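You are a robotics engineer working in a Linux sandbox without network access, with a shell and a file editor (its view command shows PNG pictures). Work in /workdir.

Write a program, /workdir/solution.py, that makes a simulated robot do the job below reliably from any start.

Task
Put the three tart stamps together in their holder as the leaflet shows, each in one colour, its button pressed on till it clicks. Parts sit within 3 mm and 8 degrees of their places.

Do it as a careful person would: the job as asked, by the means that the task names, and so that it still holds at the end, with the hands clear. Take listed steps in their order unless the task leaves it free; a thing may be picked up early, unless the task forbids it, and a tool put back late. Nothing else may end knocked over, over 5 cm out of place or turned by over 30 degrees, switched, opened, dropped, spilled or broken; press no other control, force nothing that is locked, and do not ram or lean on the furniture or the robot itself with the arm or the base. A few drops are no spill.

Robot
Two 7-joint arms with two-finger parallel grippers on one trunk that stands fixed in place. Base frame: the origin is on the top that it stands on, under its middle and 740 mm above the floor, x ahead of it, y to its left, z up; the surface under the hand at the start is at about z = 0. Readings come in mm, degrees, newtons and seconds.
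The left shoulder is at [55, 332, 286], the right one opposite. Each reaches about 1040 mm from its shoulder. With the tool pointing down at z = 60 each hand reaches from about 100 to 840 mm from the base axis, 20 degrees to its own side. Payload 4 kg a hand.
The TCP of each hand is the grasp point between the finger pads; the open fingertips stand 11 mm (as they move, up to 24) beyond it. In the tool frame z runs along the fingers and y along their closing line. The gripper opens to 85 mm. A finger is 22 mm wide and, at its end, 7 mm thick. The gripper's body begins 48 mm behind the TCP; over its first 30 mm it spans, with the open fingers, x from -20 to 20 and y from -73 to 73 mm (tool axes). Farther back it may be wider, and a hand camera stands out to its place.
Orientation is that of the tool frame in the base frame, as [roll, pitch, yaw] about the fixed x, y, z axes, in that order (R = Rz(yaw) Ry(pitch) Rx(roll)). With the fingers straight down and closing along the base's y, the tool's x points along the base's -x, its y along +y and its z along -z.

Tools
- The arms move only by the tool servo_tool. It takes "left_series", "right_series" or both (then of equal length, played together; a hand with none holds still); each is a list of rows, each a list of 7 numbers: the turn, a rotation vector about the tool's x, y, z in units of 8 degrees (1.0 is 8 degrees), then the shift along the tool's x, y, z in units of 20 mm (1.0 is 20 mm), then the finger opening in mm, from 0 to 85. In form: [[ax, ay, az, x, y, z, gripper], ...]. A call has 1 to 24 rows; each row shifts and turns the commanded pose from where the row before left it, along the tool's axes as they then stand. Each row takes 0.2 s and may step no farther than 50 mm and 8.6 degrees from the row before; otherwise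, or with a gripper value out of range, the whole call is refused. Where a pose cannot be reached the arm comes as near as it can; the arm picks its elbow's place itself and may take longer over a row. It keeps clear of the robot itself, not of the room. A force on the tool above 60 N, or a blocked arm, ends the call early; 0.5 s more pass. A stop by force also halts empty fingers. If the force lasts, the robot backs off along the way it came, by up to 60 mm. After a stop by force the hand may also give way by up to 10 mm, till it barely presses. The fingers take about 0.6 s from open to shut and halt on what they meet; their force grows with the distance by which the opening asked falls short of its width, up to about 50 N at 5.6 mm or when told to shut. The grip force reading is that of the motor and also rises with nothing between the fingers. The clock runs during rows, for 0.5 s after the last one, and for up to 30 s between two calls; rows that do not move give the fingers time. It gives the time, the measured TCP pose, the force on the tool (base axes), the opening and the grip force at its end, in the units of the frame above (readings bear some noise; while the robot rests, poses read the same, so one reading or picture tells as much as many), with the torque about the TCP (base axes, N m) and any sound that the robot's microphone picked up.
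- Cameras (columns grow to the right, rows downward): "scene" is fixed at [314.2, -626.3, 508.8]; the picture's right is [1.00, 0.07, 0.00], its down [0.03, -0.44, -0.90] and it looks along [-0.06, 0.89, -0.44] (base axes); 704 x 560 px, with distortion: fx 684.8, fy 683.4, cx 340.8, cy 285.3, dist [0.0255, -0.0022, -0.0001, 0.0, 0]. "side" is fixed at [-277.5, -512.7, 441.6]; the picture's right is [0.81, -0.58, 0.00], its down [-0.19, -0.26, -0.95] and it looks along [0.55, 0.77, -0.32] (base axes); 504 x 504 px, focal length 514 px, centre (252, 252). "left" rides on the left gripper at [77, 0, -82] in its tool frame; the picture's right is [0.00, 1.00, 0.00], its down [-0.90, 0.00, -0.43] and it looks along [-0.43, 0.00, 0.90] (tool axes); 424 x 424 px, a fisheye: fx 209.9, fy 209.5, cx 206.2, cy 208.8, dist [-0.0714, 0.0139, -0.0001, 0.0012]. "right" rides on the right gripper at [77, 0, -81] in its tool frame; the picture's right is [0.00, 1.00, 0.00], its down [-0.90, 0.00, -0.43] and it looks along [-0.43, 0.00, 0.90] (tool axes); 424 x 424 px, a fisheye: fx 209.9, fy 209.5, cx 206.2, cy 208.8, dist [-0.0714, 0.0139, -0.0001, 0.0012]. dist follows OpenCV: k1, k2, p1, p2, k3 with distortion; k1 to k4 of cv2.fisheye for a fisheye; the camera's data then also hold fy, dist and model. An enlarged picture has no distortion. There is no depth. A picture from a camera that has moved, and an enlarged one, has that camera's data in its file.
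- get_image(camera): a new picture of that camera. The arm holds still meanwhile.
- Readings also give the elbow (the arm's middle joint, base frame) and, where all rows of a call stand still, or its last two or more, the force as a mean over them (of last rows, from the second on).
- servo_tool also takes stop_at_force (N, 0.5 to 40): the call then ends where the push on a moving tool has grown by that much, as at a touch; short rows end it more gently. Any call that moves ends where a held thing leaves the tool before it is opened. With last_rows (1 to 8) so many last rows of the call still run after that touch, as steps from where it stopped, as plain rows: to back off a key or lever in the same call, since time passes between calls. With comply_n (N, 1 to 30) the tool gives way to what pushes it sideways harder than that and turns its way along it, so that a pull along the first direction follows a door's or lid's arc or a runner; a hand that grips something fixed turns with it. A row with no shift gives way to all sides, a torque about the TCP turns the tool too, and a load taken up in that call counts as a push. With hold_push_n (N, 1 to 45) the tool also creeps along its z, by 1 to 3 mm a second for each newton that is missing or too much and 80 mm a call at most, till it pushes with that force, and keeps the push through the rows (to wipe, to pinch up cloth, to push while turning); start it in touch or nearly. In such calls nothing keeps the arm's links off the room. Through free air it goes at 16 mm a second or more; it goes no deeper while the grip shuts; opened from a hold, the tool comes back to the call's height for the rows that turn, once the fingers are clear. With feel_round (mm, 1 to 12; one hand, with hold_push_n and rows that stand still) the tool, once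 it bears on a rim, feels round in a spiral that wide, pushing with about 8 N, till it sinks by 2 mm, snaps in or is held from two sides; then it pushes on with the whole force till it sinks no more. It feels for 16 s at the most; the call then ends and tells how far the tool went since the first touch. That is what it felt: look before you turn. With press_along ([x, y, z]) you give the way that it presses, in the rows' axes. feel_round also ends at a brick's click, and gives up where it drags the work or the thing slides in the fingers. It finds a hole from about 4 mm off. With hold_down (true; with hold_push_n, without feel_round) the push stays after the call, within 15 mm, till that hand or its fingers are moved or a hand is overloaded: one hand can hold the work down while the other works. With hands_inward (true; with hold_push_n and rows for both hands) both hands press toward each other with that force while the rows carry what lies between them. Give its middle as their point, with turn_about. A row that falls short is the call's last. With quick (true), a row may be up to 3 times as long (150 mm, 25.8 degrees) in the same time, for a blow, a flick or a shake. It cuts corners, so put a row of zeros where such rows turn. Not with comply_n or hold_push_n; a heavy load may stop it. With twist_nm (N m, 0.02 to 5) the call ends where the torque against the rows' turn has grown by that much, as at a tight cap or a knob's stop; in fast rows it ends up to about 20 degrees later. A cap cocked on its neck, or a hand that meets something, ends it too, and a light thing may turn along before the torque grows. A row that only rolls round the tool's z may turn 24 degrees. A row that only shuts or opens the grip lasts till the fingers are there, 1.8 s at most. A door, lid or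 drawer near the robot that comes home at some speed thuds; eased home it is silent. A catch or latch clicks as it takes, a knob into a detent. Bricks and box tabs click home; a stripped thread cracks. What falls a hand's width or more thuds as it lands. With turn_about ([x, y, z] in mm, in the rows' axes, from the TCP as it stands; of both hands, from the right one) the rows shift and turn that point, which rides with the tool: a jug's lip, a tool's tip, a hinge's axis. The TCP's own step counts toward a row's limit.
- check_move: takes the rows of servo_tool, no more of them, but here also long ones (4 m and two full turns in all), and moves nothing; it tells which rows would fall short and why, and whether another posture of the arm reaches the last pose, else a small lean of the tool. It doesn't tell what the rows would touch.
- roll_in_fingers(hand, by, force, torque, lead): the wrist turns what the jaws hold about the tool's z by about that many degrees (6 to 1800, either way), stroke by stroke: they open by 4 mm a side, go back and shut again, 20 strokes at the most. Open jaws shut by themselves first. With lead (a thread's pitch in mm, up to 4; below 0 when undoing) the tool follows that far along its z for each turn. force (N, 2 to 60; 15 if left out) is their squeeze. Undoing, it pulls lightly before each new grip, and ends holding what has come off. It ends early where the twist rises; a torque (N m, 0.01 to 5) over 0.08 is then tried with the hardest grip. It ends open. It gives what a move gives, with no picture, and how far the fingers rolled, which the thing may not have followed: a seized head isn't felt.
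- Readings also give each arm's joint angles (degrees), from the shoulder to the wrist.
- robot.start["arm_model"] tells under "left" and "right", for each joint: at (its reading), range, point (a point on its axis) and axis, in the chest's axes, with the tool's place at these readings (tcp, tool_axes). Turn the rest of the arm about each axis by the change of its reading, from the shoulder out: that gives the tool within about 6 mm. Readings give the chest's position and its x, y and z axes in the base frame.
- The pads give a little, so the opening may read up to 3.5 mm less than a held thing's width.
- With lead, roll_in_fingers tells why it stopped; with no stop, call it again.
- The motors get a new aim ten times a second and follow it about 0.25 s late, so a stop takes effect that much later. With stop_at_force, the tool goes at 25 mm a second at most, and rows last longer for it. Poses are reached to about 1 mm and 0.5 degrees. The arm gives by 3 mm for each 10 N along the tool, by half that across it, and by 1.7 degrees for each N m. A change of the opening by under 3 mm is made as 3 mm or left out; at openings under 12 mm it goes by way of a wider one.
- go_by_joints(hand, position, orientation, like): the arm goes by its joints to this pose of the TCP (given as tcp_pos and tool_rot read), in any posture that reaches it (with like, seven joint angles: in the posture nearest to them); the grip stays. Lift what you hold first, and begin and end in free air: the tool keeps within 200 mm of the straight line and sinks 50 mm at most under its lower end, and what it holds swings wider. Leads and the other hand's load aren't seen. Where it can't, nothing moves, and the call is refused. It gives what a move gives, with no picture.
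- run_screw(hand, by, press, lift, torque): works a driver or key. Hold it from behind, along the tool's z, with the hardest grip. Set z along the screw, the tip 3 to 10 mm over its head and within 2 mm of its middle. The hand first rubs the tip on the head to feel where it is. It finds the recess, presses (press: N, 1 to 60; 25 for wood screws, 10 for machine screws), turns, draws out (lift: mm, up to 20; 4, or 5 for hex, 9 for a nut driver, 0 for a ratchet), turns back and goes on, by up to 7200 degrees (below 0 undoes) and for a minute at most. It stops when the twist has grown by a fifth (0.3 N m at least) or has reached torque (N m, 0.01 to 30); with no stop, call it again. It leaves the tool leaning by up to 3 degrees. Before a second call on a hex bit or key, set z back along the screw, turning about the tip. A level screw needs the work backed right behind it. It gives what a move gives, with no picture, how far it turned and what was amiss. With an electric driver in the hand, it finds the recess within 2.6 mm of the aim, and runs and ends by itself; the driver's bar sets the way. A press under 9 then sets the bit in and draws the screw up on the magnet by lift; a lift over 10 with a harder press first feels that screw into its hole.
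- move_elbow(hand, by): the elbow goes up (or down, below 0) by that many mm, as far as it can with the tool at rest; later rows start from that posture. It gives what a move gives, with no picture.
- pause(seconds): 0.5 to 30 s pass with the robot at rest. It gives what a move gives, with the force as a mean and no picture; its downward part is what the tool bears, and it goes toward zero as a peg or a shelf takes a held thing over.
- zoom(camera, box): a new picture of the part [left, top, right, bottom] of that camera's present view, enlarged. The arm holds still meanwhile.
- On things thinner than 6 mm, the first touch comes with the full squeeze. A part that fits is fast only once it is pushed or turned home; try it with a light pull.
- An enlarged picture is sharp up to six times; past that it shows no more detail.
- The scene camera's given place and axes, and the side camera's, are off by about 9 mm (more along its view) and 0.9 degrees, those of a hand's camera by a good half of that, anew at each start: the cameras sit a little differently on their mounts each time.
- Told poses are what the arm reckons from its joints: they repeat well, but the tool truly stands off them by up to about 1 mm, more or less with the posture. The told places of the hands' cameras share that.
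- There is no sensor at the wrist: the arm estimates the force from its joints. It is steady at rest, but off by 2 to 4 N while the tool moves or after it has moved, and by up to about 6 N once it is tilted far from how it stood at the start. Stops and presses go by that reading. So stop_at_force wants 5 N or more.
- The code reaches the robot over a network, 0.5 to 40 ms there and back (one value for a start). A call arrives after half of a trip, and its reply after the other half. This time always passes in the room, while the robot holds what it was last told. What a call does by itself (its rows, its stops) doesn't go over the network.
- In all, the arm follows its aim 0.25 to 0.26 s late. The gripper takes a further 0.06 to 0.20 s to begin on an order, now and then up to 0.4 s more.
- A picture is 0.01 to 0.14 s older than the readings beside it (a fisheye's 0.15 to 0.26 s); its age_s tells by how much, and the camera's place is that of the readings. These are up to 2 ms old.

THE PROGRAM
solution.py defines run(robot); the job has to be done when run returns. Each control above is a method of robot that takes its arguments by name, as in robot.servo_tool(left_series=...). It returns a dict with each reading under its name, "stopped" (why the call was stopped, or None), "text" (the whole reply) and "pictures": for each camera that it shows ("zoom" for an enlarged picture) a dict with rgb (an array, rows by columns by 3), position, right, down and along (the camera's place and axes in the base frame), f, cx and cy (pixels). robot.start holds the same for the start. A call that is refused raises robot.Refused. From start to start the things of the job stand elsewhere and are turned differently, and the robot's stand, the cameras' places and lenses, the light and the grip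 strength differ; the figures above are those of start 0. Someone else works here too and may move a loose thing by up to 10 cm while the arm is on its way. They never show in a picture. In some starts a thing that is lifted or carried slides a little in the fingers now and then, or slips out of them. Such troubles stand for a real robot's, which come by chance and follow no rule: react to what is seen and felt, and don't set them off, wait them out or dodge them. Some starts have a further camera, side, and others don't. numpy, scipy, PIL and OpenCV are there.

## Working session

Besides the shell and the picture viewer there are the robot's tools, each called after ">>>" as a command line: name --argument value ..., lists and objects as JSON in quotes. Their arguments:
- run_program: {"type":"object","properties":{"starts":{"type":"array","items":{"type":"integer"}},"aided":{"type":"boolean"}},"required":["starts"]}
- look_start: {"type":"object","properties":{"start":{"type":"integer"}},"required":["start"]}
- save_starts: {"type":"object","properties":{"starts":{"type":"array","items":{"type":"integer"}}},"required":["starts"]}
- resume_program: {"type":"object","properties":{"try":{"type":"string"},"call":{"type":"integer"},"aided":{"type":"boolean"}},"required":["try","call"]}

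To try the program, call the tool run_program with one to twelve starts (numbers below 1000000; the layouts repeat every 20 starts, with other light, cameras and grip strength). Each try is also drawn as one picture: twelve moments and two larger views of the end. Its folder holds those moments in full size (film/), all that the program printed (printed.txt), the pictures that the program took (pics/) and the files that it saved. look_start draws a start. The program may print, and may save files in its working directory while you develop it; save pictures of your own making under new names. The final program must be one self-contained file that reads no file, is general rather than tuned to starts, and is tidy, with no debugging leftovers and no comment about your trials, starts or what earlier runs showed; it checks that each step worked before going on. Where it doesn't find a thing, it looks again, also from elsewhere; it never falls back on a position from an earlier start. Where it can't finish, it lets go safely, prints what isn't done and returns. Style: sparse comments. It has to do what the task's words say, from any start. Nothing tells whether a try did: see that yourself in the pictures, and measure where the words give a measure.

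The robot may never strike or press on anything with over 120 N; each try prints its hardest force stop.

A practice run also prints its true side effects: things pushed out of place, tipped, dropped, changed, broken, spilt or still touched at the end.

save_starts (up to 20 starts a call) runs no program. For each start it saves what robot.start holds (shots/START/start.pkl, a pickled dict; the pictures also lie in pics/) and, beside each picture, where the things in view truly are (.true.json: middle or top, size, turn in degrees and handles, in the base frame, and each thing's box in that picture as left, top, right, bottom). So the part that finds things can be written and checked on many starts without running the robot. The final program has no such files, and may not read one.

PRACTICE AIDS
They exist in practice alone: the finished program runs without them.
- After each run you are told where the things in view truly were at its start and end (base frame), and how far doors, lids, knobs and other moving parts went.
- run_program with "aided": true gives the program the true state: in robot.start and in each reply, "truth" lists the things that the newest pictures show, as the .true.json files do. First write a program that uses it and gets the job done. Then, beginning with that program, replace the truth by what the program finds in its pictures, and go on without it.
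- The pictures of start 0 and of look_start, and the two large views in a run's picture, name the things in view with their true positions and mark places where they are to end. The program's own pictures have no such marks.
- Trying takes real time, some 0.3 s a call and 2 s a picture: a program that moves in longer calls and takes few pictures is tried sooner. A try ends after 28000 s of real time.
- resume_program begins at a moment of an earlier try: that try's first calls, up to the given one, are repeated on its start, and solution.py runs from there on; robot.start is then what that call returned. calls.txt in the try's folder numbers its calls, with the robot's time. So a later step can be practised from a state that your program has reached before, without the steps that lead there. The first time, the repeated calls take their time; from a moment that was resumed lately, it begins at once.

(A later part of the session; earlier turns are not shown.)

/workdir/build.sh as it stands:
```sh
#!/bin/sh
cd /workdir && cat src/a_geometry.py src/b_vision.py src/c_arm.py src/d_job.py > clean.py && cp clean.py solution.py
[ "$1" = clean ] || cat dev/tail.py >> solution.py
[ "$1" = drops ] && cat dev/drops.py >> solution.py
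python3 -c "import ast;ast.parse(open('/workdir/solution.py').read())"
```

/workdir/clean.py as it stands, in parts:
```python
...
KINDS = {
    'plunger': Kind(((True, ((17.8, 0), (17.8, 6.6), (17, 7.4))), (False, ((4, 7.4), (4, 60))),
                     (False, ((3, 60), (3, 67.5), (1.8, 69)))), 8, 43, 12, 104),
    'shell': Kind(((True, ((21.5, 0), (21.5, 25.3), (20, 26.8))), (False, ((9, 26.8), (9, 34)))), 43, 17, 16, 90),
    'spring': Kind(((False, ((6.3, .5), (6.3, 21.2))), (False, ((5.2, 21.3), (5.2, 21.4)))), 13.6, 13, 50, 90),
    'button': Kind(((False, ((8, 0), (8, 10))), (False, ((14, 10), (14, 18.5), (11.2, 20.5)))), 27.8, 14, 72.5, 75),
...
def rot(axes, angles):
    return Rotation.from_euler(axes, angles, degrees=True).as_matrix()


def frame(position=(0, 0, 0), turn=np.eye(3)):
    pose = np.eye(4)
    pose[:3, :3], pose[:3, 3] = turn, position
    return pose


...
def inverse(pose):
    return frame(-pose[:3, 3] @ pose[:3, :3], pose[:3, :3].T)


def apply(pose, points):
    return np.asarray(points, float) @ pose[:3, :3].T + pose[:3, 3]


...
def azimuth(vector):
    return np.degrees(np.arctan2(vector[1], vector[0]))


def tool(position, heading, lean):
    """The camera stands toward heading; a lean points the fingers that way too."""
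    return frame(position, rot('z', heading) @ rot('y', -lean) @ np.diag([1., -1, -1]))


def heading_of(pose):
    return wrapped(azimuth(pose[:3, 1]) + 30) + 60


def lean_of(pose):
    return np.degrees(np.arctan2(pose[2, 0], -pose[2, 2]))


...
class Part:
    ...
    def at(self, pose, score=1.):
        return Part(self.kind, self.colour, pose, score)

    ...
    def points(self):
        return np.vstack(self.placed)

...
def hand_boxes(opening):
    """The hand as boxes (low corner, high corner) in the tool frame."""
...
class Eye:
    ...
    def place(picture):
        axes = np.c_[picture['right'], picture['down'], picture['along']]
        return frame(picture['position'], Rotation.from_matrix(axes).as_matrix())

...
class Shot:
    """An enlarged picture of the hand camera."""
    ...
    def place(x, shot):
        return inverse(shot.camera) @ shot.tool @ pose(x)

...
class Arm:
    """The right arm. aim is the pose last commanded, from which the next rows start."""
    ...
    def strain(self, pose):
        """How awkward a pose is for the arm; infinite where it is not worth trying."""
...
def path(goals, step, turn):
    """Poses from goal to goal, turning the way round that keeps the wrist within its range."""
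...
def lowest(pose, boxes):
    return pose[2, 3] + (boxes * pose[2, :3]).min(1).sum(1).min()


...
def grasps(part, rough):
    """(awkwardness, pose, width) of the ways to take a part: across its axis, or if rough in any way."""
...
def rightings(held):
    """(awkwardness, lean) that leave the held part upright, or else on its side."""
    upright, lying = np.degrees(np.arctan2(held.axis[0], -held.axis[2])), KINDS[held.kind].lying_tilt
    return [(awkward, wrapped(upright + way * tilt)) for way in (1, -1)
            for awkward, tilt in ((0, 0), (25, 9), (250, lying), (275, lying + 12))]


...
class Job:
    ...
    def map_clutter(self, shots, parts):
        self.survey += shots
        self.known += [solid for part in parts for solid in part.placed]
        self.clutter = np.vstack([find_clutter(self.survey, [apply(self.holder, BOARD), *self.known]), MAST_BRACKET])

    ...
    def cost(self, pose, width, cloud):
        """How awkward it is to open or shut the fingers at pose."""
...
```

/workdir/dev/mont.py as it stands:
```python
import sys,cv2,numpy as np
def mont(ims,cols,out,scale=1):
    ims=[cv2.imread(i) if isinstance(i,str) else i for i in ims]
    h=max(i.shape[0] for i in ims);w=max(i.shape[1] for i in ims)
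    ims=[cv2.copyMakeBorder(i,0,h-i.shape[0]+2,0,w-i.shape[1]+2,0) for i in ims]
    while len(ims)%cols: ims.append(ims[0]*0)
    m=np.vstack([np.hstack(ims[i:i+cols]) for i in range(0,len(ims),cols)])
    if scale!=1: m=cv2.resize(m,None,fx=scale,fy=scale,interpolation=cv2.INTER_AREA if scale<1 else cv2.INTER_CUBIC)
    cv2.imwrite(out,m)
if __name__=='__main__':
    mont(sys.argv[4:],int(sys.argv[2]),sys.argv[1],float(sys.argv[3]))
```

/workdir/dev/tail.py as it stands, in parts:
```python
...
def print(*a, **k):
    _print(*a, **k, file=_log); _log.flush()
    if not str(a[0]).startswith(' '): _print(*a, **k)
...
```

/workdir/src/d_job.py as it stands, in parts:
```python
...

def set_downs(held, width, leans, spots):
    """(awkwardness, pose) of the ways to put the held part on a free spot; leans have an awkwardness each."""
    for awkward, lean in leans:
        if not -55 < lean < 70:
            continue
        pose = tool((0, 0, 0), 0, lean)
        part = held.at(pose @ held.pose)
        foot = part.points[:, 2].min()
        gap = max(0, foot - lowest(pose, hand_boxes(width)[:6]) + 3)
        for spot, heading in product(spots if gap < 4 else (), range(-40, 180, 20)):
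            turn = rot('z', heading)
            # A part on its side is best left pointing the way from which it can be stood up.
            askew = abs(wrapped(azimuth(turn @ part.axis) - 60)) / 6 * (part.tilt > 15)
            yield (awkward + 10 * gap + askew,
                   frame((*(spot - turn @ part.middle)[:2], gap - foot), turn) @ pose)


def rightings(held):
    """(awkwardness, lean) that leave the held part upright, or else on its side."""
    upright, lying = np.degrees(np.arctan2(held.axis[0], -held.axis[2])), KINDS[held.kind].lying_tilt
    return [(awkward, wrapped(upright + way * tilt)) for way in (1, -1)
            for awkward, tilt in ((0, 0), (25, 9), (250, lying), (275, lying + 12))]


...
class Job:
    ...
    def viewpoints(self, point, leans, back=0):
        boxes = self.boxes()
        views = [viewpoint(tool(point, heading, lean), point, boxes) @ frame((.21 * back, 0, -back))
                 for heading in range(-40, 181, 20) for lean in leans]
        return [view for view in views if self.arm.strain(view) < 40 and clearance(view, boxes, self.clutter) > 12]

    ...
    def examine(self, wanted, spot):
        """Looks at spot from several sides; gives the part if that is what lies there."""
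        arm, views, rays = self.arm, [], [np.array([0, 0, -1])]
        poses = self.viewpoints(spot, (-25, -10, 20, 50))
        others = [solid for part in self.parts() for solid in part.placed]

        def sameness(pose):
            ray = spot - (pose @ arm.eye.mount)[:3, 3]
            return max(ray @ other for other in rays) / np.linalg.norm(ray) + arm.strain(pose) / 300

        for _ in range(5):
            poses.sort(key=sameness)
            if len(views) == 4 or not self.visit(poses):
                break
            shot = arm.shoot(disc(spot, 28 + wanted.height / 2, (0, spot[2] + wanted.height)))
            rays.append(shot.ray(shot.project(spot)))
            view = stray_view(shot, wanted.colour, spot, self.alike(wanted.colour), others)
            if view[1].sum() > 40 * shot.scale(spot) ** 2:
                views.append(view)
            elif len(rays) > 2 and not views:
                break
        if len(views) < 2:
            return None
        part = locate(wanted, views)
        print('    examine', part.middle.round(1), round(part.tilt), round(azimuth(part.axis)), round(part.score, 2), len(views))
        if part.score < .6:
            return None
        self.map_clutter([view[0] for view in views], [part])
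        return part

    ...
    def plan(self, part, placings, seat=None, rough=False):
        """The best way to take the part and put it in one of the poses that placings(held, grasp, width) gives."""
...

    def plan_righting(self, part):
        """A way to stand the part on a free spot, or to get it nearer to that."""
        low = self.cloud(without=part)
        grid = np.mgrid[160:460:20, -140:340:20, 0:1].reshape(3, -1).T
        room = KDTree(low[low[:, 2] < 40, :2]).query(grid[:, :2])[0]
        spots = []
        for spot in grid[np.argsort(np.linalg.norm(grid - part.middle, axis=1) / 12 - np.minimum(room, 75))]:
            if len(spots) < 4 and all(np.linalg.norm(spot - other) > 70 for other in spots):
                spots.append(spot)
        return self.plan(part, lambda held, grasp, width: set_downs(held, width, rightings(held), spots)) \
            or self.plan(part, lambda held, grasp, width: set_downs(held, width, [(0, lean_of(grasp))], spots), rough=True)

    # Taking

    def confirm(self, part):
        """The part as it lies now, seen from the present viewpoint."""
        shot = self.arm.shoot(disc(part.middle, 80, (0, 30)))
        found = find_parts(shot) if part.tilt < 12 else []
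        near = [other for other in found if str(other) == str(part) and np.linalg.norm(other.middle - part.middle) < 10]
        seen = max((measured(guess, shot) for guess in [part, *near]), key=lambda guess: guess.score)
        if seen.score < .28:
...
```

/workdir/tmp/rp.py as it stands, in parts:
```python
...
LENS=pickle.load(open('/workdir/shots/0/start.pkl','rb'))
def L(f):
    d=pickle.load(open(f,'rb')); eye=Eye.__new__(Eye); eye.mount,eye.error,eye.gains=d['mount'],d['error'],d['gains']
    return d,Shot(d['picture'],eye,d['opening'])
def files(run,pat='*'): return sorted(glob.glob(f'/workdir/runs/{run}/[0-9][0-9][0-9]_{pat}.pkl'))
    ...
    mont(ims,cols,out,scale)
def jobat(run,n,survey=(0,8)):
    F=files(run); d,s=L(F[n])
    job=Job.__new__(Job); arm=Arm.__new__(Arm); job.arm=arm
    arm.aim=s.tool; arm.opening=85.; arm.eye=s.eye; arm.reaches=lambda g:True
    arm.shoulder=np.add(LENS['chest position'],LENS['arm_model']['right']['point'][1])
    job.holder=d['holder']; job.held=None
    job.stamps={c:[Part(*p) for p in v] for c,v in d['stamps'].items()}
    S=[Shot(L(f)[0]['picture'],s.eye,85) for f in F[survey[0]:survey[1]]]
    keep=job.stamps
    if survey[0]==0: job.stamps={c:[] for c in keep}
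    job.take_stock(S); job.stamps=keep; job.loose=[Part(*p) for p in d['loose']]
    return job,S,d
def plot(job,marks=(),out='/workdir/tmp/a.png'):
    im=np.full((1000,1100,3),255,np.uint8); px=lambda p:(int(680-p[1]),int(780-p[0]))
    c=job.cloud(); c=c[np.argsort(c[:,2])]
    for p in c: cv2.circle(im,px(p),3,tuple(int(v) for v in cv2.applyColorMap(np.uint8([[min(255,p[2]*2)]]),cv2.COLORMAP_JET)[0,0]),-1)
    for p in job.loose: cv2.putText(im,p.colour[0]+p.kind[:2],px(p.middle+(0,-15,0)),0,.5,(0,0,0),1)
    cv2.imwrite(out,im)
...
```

```bash
cd /workdir && python3 dev/sum.py '018*'
```

```text
# 018_start45
   ypl c35 s13 seat h60>20 l30>30 z 55 | ** in hand off by [-0.3 -0.5 -0.3] tilt 40 call 57 tcp [361. 313. 196.] w 8.0 | ## DROP yellow plunger topple [392. 341. 158.] | !! call 58 65.5 ['heard: thud'] | truth yellow stamp plunger [249.0, 405.0, 38.0] 85.0 7 call 58 tcp [362. 313. 196.] | truth yellow stamp plunger [250.0, 405.0, 34.0] 83.0 0 call 59 tcp [362. 313. 196.] | Trouble: forced drop | examine [249.8 405.2 35.5] 1 -110 0.97 4
   gpl c110 s29 seat h30>65 l0>0 z 57 | ** in hand off by [-0.1 -1.1 -0.2] tilt 40 call 131 tcp [201. 196. 122.] w 8.0 | ## DROP green plunger topple [172. 174. 77.] | truth green stamp plunger [133.0, 181.0, 34.0] -102.0 0 call 132 tcp [201. 196. 121.] | Trouble: forced drop | examine [133.7 180.6 35. ] 0 -77 0.94 4
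   opl c185 s45 seat h60>9 l20>20 z 56 | ** in hand off by [ 0.1 -0. -0.2] tilt 30 call 207 tcp [355. 217. 152.] w 8.0 | ## DROP orange plunger topple [380. 237. 106.] | truth stamp spring [374.0, 205.0, 11.0] -156.0 0 call 208 tcp [355. 217. 152.] | truth orange stamp plunger [314.0, 379.0, 11.0] 47.0 104 call 208 tcp [355. 217. 152.] | Trouble: forced drop | examine [312.9 379.9 11. ] 104 114 0.96 4
   opl c230 s54 RIGHT h114>40 l30>30 z 30 | ** in hand off by [-0.7 -0.6 0.1] tilt 104 call 245 tcp [313. 381. 78.] w 8.0 | truth orange stamp plunger [219.0, 319.0, 11.0] -27.0 104 call 248 tcp [221. 320. 29.] | examine [219.5 319.6 10.2] 104 40 0.94 4
   opl c269 s61 RIGHT h40>60 l10>10 z 29 | ** in hand off by [-0.5 -0. -0.7] tilt 104 call 284 tcp [224. 322. 60.] w 8.0 | examine [220. 320.2 10. ] 104 60 0.92 4
   opl c308 s68 RIGHT h60>60 l10>10 z 29 | ** in hand off by [-0.8 -0.2 -1.1] tilt 104 call 321 tcp [223. 324. 61.] w 8.0 | !! low elbow [480.0, -344.0, 312.1] [-0.2, 87.3, -92.1, 102.1, 67.1, 44.7, 26.3] | examine [220.3 320.4 9.9] 104 60 0.94 4
   opl c345 s75 RIGHT h60>60 l10>10 z 29 | ** in hand off by [-0.7 -0.4 -1.1] tilt 104 call 359 tcp [224. 325. 61.] w 8.0 | !! low elbow [480.8, -341.9, 277.9] [0.1, 91.9, -97.3, 102.5, 72.6, 49.8, 23.2] | examine [219.8 319.9 10. ] 104 60 0.94 4
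   opl c383 s82 RIGHT h60>60 l10>10 z 29 | ** in hand off by [ 0.1 0.2 -0.5] tilt 104 call 396 tcp [222. 324. 60.] w 8.0 | !! low elbow [481.2, -341.1, 283.2] [0.2, 91.2, -96.6, 102.4, 72.1, 49.3, 23.4] | examine [219.6 320.7 10.1] 104 60 0.92 4
   opl c420 s89 RIGHT h60>60 l10>10 z 29 | ** in hand off by [-0.5 0. -0.8] tilt 104 call 435 tcp [221. 324. 61.] w 8.0 | !! low elbow [480.9, -341.9, 285.9] [0.1, 90.9, -96.2, 102.5, 72.1, 48.6, 23.0] | examine [220.2 320.9 10.2] 104 60 0.93 4
   opl c459 s96 RIGHT h60>60 l10>10 z 29 | ** in hand off by [-0.8 0.2 -0.8] tilt 104 call 471 tcp [222. 324. 60.] w 8.0 | !! low elbow [480.9, -342.1, 273.1] [0.1, 92.7, -98.0, 102.7, 73.9, 50.6, 22.6] | examine [220.4 320.7 10.1] 104 60 0.94 4 | Not done: plunger of the orange stamp, shell of the yellow stamp, shell of the green stamp, shell of the orange stamp, spring of the yellow stamp, spring of the green sta
   ok ypl:t1.2 gpl:t0.6
```

```bash
cd /workdir/tmp && python3 - <<'E'
s=open('rp.py').read()
a=s.index('def jobat'); b=s.index('def plot')
s=s[:a]+'''def jobat(run,n):
    F=files(run); d,s=L(F[n])
    job=Job.__new__(Job); arm=Arm.__new__(Arm); job.arm=arm
    arm.aim=s.tool; arm.opening=85.; arm.eye=s.eye; arm.reaches=lambda g:True
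    arm.shoulder=np.add(LENS['chest position'],LENS['arm_model']['right']['point'][1])
    job.holder=d['holder']; job.held=None; job.survey=[]; job.known=[]
    S=[Shot(L(f)[0]['picture'],s.eye,85) for f in F[:8]]
    job.map_clutter(S,[Part(*p) for p in L(F[13])[0]['loose']])
    job.stamps={c:[Part(*p) for p in v] for c,v in d['stamps'].items()}
    job.loose=[Part(*p) for p in d['loose']]
    return job,S,d
'''+s[b:]
open('rp.py','w').write(s)
E
cat > t15.py <<'E'
from rp import *
job,S,d=jobat('018_start45',68)
p=[p for p in job.loose if str(p)=='orange plunger'][0]; print(p.middle,p.tilt,azimuth(p.axis),p.grip_point)
cloud=job.cloud(without=p)
seen=set()
for awk,g,w in grasps(p,False):
    k=(round(heading_of(g)),round(lean_of(g)))
    if k in seen: continue
    seen.add(k)
    h=p.at(inverse(g)@p.pose)
    print(k,g[:3,3].round(),round(awk),round(job.arm.strain(g),1),round(lowest(g,hand_boxes(21)[6:])),round(job.cost(g,w,cloud),1),[(a,round(l)) for a,l in rightings(h) if -55<l<70])
for lean in (45,55,60,66,-35,-45):
    print(lean,[(h,round(job.arm.strain(tool((x,y,55),h,lean)))) if job.arm.strain(tool((x,y,55),h,lean))<1e9 else '' for x,y in ((220,320),(400,100)) for h in (0,40,80,120)])
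E
python3 t15.py; grep -n "check" ../runs/018_start45/log.txt | head
```

```text
[219.98 320.18  10.05] 103.65124350293635 59.74576725725332 [224.14 327.31   8.04]
(60, 0) [224. 327.  28.] 0 7.3 72 21.2 [(250, 0), (275, -12)]
(60, 10) [222. 324.  29.] 0 0.0 70 8.1 [(250, 10), (275, -2)]
(60, 20) [223. 325.  30.] 3 0.0 65 8.1 [(250, 20), (275, 8)]
(60, 30) [222. 323.  30.] 9 10.1 59 18.7 [(250, 30), (275, 18)]
(60, 40) [220. 320.  29.] 17 7.7 51 20.8 [(250, 40), (275, 28)]
(60, 50) [218. 317.  27.] 28 0.0 36 8.1 [(250, 50), (275, 38)]
(60, 58) [217. 315.  25.] 39 0.0 21 8.1 [(250, 58), (275, 46)]
(60, -10) [226. 330.  29.] 3 inf 70 inf [(250, -10), (275, -22)]
(60, -20) [225. 329.  30.] 9 inf 65 inf [(250, -20), (275, -32)]
(60, -30) [227. 332.  30.] 17 inf 48 inf [(25, 65), (250, -30), (275, -42)]
(60, -38) [228. 334.  29.] 26 inf 30 inf [(0, 66), (0, 66), (25, 57), (250, -38), (275, -50)]
(60, -48) [230. 337.  28.] 39 inf 6 inf [(0, 56), (25, 65), (0, 56), (25, 47), (250, -48)]
(240, 0) [224. 327.  28.] 0 inf 72 inf [(250, 0), (275, 12)]
(240, 10) [226. 330.  29.] 0 inf 70 inf [(250, 10), (275, 22)]
(240, 20) [225. 329.  30.] 3 inf 65 inf [(250, 20), (275, 32)]
(240, 30) [227. 332.  30.] 9 inf 59 inf [(250, 30), (275, 42)]
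(240, 40) [228. 335.  29.] 17 inf 51 inf [(25, -55), (250, 40), (275, 52)]
(240, 50) [230. 338.  27.] 28 inf 36 inf [(0, -54), (25, -45), (250, 50), (275, 62), (0, -54)]
(240, 58) [231. 340.  25.] 39 inf 21 inf [(0, -46), (25, -37), (250, 58), (0, -46), (25, -55)]
(240, -10) [222. 324.  29.] 3 inf 70 inf [(250, -10), (275, 2)]
(240, -20) [223. 325.  30.] 9 inf 65 inf [(250, -20), (275, -8)]
(240, -30) [222. 323.  30.] 17 inf 48 inf [(250, -30), (275, -18)]
(240, -38) [220. 321.  29.] 26 inf 30 inf [(250, -38), (275, -26)]
(240, -48) [218. 318.  28.] 39 inf 6 inf [(250, -48), (275, -36)]
45 [(0, 6), (40, 0), (80, 5), (120, 0), (0, 1), (40, 0), (80, 0), (120, 5)]
55 [(0, 8), (40, 0), (80, 0), (120, 0), (0, 2), (40, 0), (80, 0), (120, 6)]
60 [(0, 10), (40, 0), (80, 0), (120, 0), (0, 3), (40, 0), (80, 0), (120, 7)]
66 [(0, 12), (40, 0), (80, 0), (120, 0), (0, 3), (40, 0), (80, 0), (120, 7)]
-35 ['', '', '', '', (0, 4), '', (80, 30), (120, 0)]
-45 ['', '', '', '', (0, 26), '', '', (120, 1)]
```

```bash
cd /workdir/tmp && cat > t16.py <<'E'
from rp import *
job,S,d=jobat('018_start45',68)
for f in files('018_start45')[63:76]:
    d,s=L(f); print(os.path.basename(f),d['call'],s.tool[:3,3].round(),round(heading_of(s.tool)),round(lean_of(s.tool)),round(job.arm.strain(s.tool),1),apply(s.tool,(0,0,-310)).round())
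E
python3 t16.py; grep -B3 -A3 "low elbow" ../runs/018_start45/log.txt | head -12 | cut -c1-150; sed -n 320,345p ../runs/018_start45/calls.txt | tr '\n' ';'; python3 rp.py 018_start45 49 61 6 .6
```

```text
063_search.pkl 291 [196. 279. 285.] 60 10 0.0 [169. 232. 590.]
064_examine.pkl 294 [187. 150. 128.] 80 50 0.0 [146. -85. 327.]
065_examine.pkl 298 [232. 305. 133.] -20 -25 8.3 [355. 261. 414.]
066_examine.pkl 302 [297. 170. 128.] 120 50 2.5 [415. -36. 328.]
067_examine.pkl 305 [226. 302. 133.] 140 -10 12.7 [185. 337. 439.]
068_confirm.pkl 311 [194. 275. 132.] 60 10 0.0 [167. 227. 437.]
069_take.pkl 314 [224. 326.  68.] 60 10 0.0 [197. 278. 374.]
070_search.pkl 328 [196. 278. 285.] 60 10 0.0 [170. 231. 590.]
071_examine.pkl 331 [186. 149. 128.] 80 50 0.0 [146. -85. 327.]
072_examine.pkl 335 [231. 304. 133.] -20 -25 7.8 [355. 260. 414.]
073_examine.pkl 339 [295. 168. 128.] 120 50 2.5 [414. -37. 327.]
074_examine.pkl 342 [225. 301. 134.] 140 -10 11.9 [184. 334. 439.]
075_confirm.pkl 348 [193. 274. 132.] 60 10 0.0 [166. 225. 437.]
    take [203.39 291.11] -122.7 0.69
    settle [ 0.22 -0.12 -0.43] call 318
      ** in hand off by [-0.8 -0.2 -1.1] tilt 104 call 321 tcp [223. 324.  61.] w 8.0
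      !! low elbow [480.0, -344.0, 312.1] [-0.2, 87.3, -92.1, 102.1, 67.1, 44.7, 26.3]
    examine [220.3 320.4   9.9] 104 60 0.94 4
  == orange plunger call 345 shot 75 at [220.25 320.41   9.93] RIGHT heading 60 -> 60 lean 10 -> 10 z 29
    confirm [220.39 320.25   9.93] -122.3 0.80
    take [203.57 291.25] -122.4 0.69
    settle [-0.26 -0.19 -0.13] call 356
      ** in hand off by [-0.7 -0.4 -1.1] tilt 104 call 359 tcp [224. 325.  61.] w 8.0
      !! low elbow [480.8, -341.9, 277.9] [0.1, 91.9, -97.3, 102.5, 72.6, 49.8, 23.2]
    examine [219.8 319.9  10. ] 104 60 0.94 4
320 389.9 s check_move;321 391.2 s servo_tool;322 392.5 s servo_tool;323 394.6 s servo_tool;324 396.1 s servo_tool;325 398.9 s servo_tool;326 398.9 s check_move;327 401.0 s servo_tool;328 401.0 s zoom;329 401.1 s check_move;330 405.0 s servo_tool;331 405.0 s zoom;332 405.1 s check_move;333 410.7 s servo_tool;334 412.2 s servo_tool;335 412.2 s zoom;336 412.3 s check_move;337 417.6 s servo_tool;338 419.4 s servo_tool;339 419.4 s zoom;340 419.5 s check_move;341 422.6 s servo_tool;342 422.6 s zoom;343 426.9 s check_move;344 427.0 s check_move;345 427.0 s check_move;
```

View /workdir/tmp/a.png

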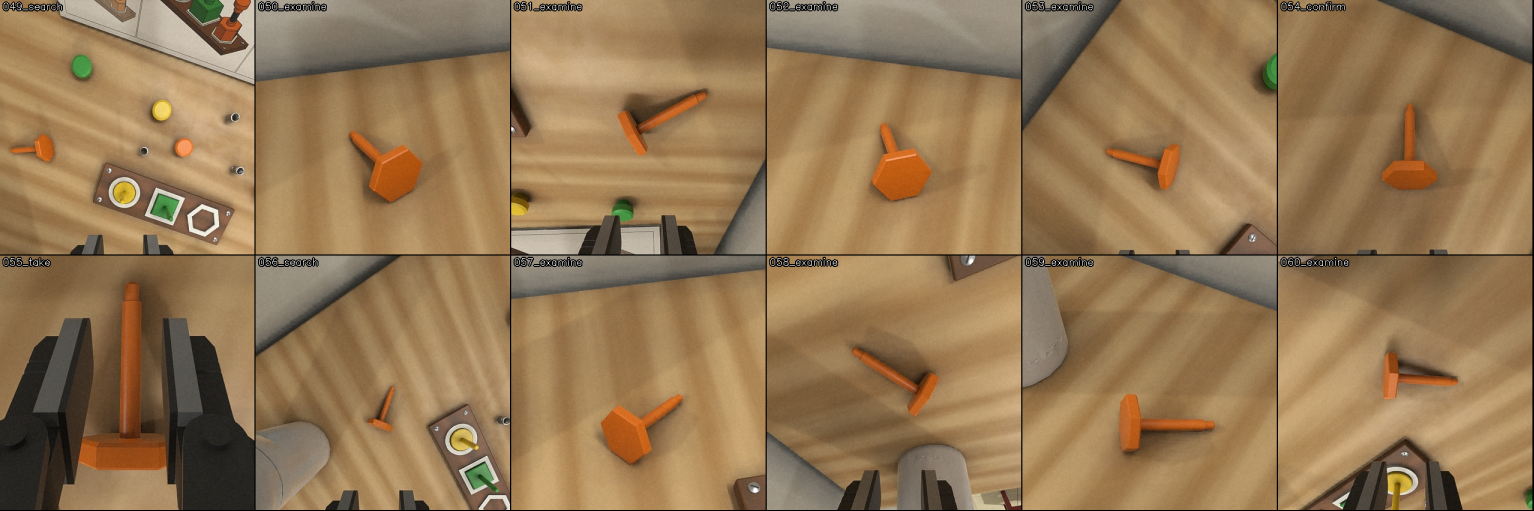

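```bash
cd /workdir && python3 - <<'E'
p='src/d_job.py'; s=open(p).read()
a=s.index("def set_downs("); b=s.index("def rightings(")
s=s[:a]+'''def set_downs(held, width, leans, spots, hindrance):
    """(awkwardness, pose) of the ways to put the held part on a free spot; leans have an awkwardness each."""
    for awkward, lean in leans:
        if not -55 < lean < 70:
            continue
        pose = tool((0, 0, 0), 0, lean)
        part = held.at(pose @ held.pose)
        foot, middle, way = part.points[:, 2].min(), part.middle, azimuth(part.axis)
        gap = max(0, foot - lowest(pose, hand_boxes(width)[:6]) + 3)
        for spot, heading in product(spots if gap < 4 else (), range(-40, 180, 20)):
            turn = rot('z', heading)
            later = hindrance(spot, 10 * round((way + heading) / 10)) if part.tilt > 15 else 0
            yield awkward + 10 * gap + later, frame((*(spot - (turn @ middle)[:2]), gap - foot), turn) @ pose


'''+s[b:]
a=s.index("    def plan_righting(self, part):"); b=s.index("    # Taking")
s=s[:a]+'''    def plan_righting(self, part):
        """A way to stand the part on a free spot, or to lay it where it can be stood up next."""
        cloud, spots = self.cloud(without=part), []
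        grid = np.mgrid[160:460:20, -140:340:20].reshape(2, -1).T
        room = KDTree(cloud[cloud[:, 2] < 40, :2]).query(grid)[0]
        for spot in grid[np.argsort(np.linalg.norm(grid - (300, 50), axis=1) / 15 - np.minimum(room, 75))]:
            if len(spots) < 6 and all(np.linalg.norm(spot - other) > 60 for other in [*spots, part.middle[:2]]):
                spots.append(tuple(spot))

        @lru_cache(None)
        def hindrance(spot, way):
            steep = tool((*spot, 27), way, -38), tool((*spot, 25), way + 180, 58)
            return min(200, *(self.cost(pose, KINDS[part.kind].width, cloud) for pose in steep))

        return self.plan(part, lambda held, grasp, width: set_downs(held, width, rightings(held), spots, hindrance)) \\
            or self.plan(part, lambda held, grasp, width: set_downs(held, width, [(0, lean_of(grasp))], spots, hindrance),
                         rough=True)

'''+s[b:]
s=s.replace("poses = self.viewpoints(spot, (-25, -10, 20, 50))","poses = self.viewpoints(spot, (-25, -10, 20, 45))")
open(p,'w').write(s)
E
cd tmp && cat > t15.py <<'E'
from rp import *
job,S,d=jobat('018_start45',68)
p=[p for p in job.loose if str(p)=='orange plunger'][0]
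def show(pl):
    if pl is None: return print('  none')
    q=pl.part.at(pl.place@inverse(pl.grasp)@pl.part.pose)
    print('  grasp h%.0f l%.0f -> h%.0f l%.0f'%(heading_of(pl.grasp),lean_of(pl.grasp),heading_of(pl.place),lean_of(pl.place)),q.middle.round(),'tilt',round(q.tilt),'way',round(azimuth(q.axis)))
    return q
def chain(p):
    for i in range(4):
        job.loose=[o for o in job.loose if str(o)!=str(p)]+[p]
        t=time.time(); q=show(job.plan_righting(p)); print('   t',round(time.time()-t,1))
        if q is None or q.tilt<12: return
        p=q
chain(p)
def lying(kind,colour,xy,way,tilt):
    p=Part(kind,colour,frame((0,0,0),rot('ZY',(way,tilt))))
    return p.at(frame((*(xy-p.middle[:2]),-p.points[:,2].min()))@p.pose)
job.loose=[o for o in job.loose if str(o)!=str(p)]
for kind,c,way,tilt in (('shell','green',100,90),('shell','yellow',0,180),('button','green',30,180),('button','green',200,75),('spring','steel',10,90)):
    print(kind,tilt); chain(lying(kind,c,np.array([200,330]),way,tilt))
E
python3 t15.py
```

```text
  grasp h60 l10 -> h20 l10 [160. -60.  11.] tilt 104 way 20
   t 2.3
  grasp h20 l-38 -> h100 l66 [180. 260.  35.] tilt 0 way 127
   t 2.9
shell 90
  grasp h100 l10 -> h120 l10 [180.  40.  22.] tilt 90 way 120
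   t 2.1
  grasp h120 l-30 -> h120 l60 [160. 180.  17.] tilt 0 way 114
   t 4.6
shell 180
  grasp h90 l58 -> h120 l-20 [180. 140.  23.] tilt 102 way -60
   t 2.4
  grasp h-60 l-38 -> h80 l64 [220. 320.  17.] tilt 0 way -83
   t 4.9
button 180
  grasp h90 l58 -> h80 l-35 [280. -60.  14.] tilt 87 way -100
   t 0.9
  grasp h80 l0 -> h100 l0 [200. 300.  14.] tilt 87 way -80
   t 1.7
  grasp h100 l40 -> h60 l-47 [ 180. -120.   10.] tilt 0 way -92
   t 3.5
button 75
  grasp h20 l0 -> h40 l0 [260. 320.  14.] tilt 75 way -140
   t 0.7
  grasp h40 l30 -> h60 l-45 [ 180. -120.   10.] tilt 0 way -58
   t 3.2
spring 90
  grasp h10 l0 -> h120 l0 [440.  60.   6.] tilt 90 way 120
   t 1.9
  grasp h120 l-38 -> h100 l52 [400. 300.  10.] tilt 0 way -105
   t 3.7
```

```bash
cd /workdir && ./build.sh drops && python3 - <<'E'
p='/workdir/dev/sum.py'; s=open(p).read()
s=s.replace("        else: cur.append(re.sub(r'\\s+',' ',t)[:170])","""        elif 'forced drop' in t or 'heard: thud' in t and 'stopped' not in t: pass
        elif t.startswith('** in hand') and max(abs(float(x)) for x in t.split('[')[1].split(']')[0].split())<3.5: pass
        elif t.startswith('truth'):
            t=re.sub(r' tcp.*|stamp |\\.0','',t)
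            if cur[-1].split('[')[0]==t.split('[')[0]: cur[-1]=t
            else: cur.append(t)
        else: cur.append(re.sub(r'\\s+',' ',t)[:170])""")
open(p,'w').write(s)
E
```

```text
(no output)
```

>>> run_program --starts '[45]' --aided true

```text
start 45: the program ran to its end; ended at 2849 s after 2688 calls; force stops 0; side effects: none; picture: runs/019_start45/film.png
truly, at the start (base frame, mm): yellow stamp plunger middle [413.0, 393.0, 34.0], turned -7.0 degrees; yellow stamp shell middle [527.0, -108.0, 17.0], turned -88.0 degrees; stamp spring middle [374.0, 210.0, 11.0], turned -160.0 degrees; green stamp plunger middle [172.0, 213.0, 34.0], turned -125.0 degrees; green stamp shell middle [196.0, 34.0, 17.0], turned -30.0 degrees; stamp spring middle [467.0, 94.0, 11.0], turned -80.0 degrees; orange stamp plunger middle [396.0, 322.0, 34.0], turned 23.0 degrees; orange stamp shell middle [386.0, -23.0, 17.0], turned -148.0 degrees; stamp spring middle [398.0, 50.0, 11.0], turned -106.0 degrees; yellow stamp button middle [439.0, 201.0, 10.0], turned -80.0 degrees; green stamp button middle [454.0, 330.0, 10.0], turned -77.0 degrees; orange stamp button middle [401.0, 148.0, 10.0], turned 86.0 degrees; tart stamp leaflet middle [614.0, 175.0, 133.0], turned -87.0 degrees; brass thumb nut middle [370.0, -147.0, 9.0], turned -90.0 degrees; bearing block middle [280.0, -154.0, 15.0], turned -90.0 degrees; brass thumb nut middle [370.0, -205.0, 9.0], turned -90.0 degrees
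truly, at the end (base frame, mm): yellow stamp plunger middle [300.0, 212.0, 46.0], turned 59.0 degrees; yellow stamp shell middle [300.0, 212.0, 33.0], turned -45.0 degrees; stamp spring middle [300.0, 140.0, 61.0], turned -66.0 degrees; green stamp plunger middle [300.0, 139.0, 46.0], turned 180.0 degrees; green stamp shell middle [300.0, 140.0, 33.0], turned -180.0 degrees; stamp spring middle [300.0, 212.0, 61.0], turned -58.0 degrees; orange stamp plunger middle [300.0, 68.0, 46.0], turned -150.0 degrees; orange stamp shell middle [300.0, 68.0, 33.0], turned 31.0 degrees; stamp spring middle [299.0, 68.0, 61.0], turned 159.0 degrees; yellow stamp button middle [300.0, 212.0, 83.0], turned -94.0 degrees; green stamp button middle [300.0, 139.0, 83.0], turned -90.0 degrees; orange stamp button middle [440.0, -1.0, 10.0], turned 65.0 degrees; bearing block middle [280.0, -154.0, 15.0], turned -90.0 degrees; brass thumb nut middle [370.0, -147.0, 9.0], turned -90.0 degrees; bearing block middle [286.0, -209.0, 15.0], turned -86.0 degrees; brass thumb nut middle [370.0, -205.0, 9.0], turned -90.0 degrees
Trouble: forced drop
Trouble: there is no free way for the hand
Trouble: forced drop
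Trouble: forced drop
Trouble: forced drop
Trouble: the yellow shell could not be reached by the fingers
Trouble: forced drop
Trouble: a pose was out of reach
Trouble: there is no free way for the green shell
Trouble: the green shell was not gripped (the opening reads 43.2 mm)
Trouble: forced drop
Trouble: the part slipped from the fingers
Trouble: the part slipped from the fingers
Trouble: the steel spring is not where it was
Trouble: the steel spring is not where it was
Trouble: forced drop
Trouble: forced drop
Trouble: forced drop
Trouble: forced drop
Trouble: forced drop
Trouble: the part slipped from the fingers
Not done: button of the orange stamp
real s 2522 calls 2688 shots 427
```

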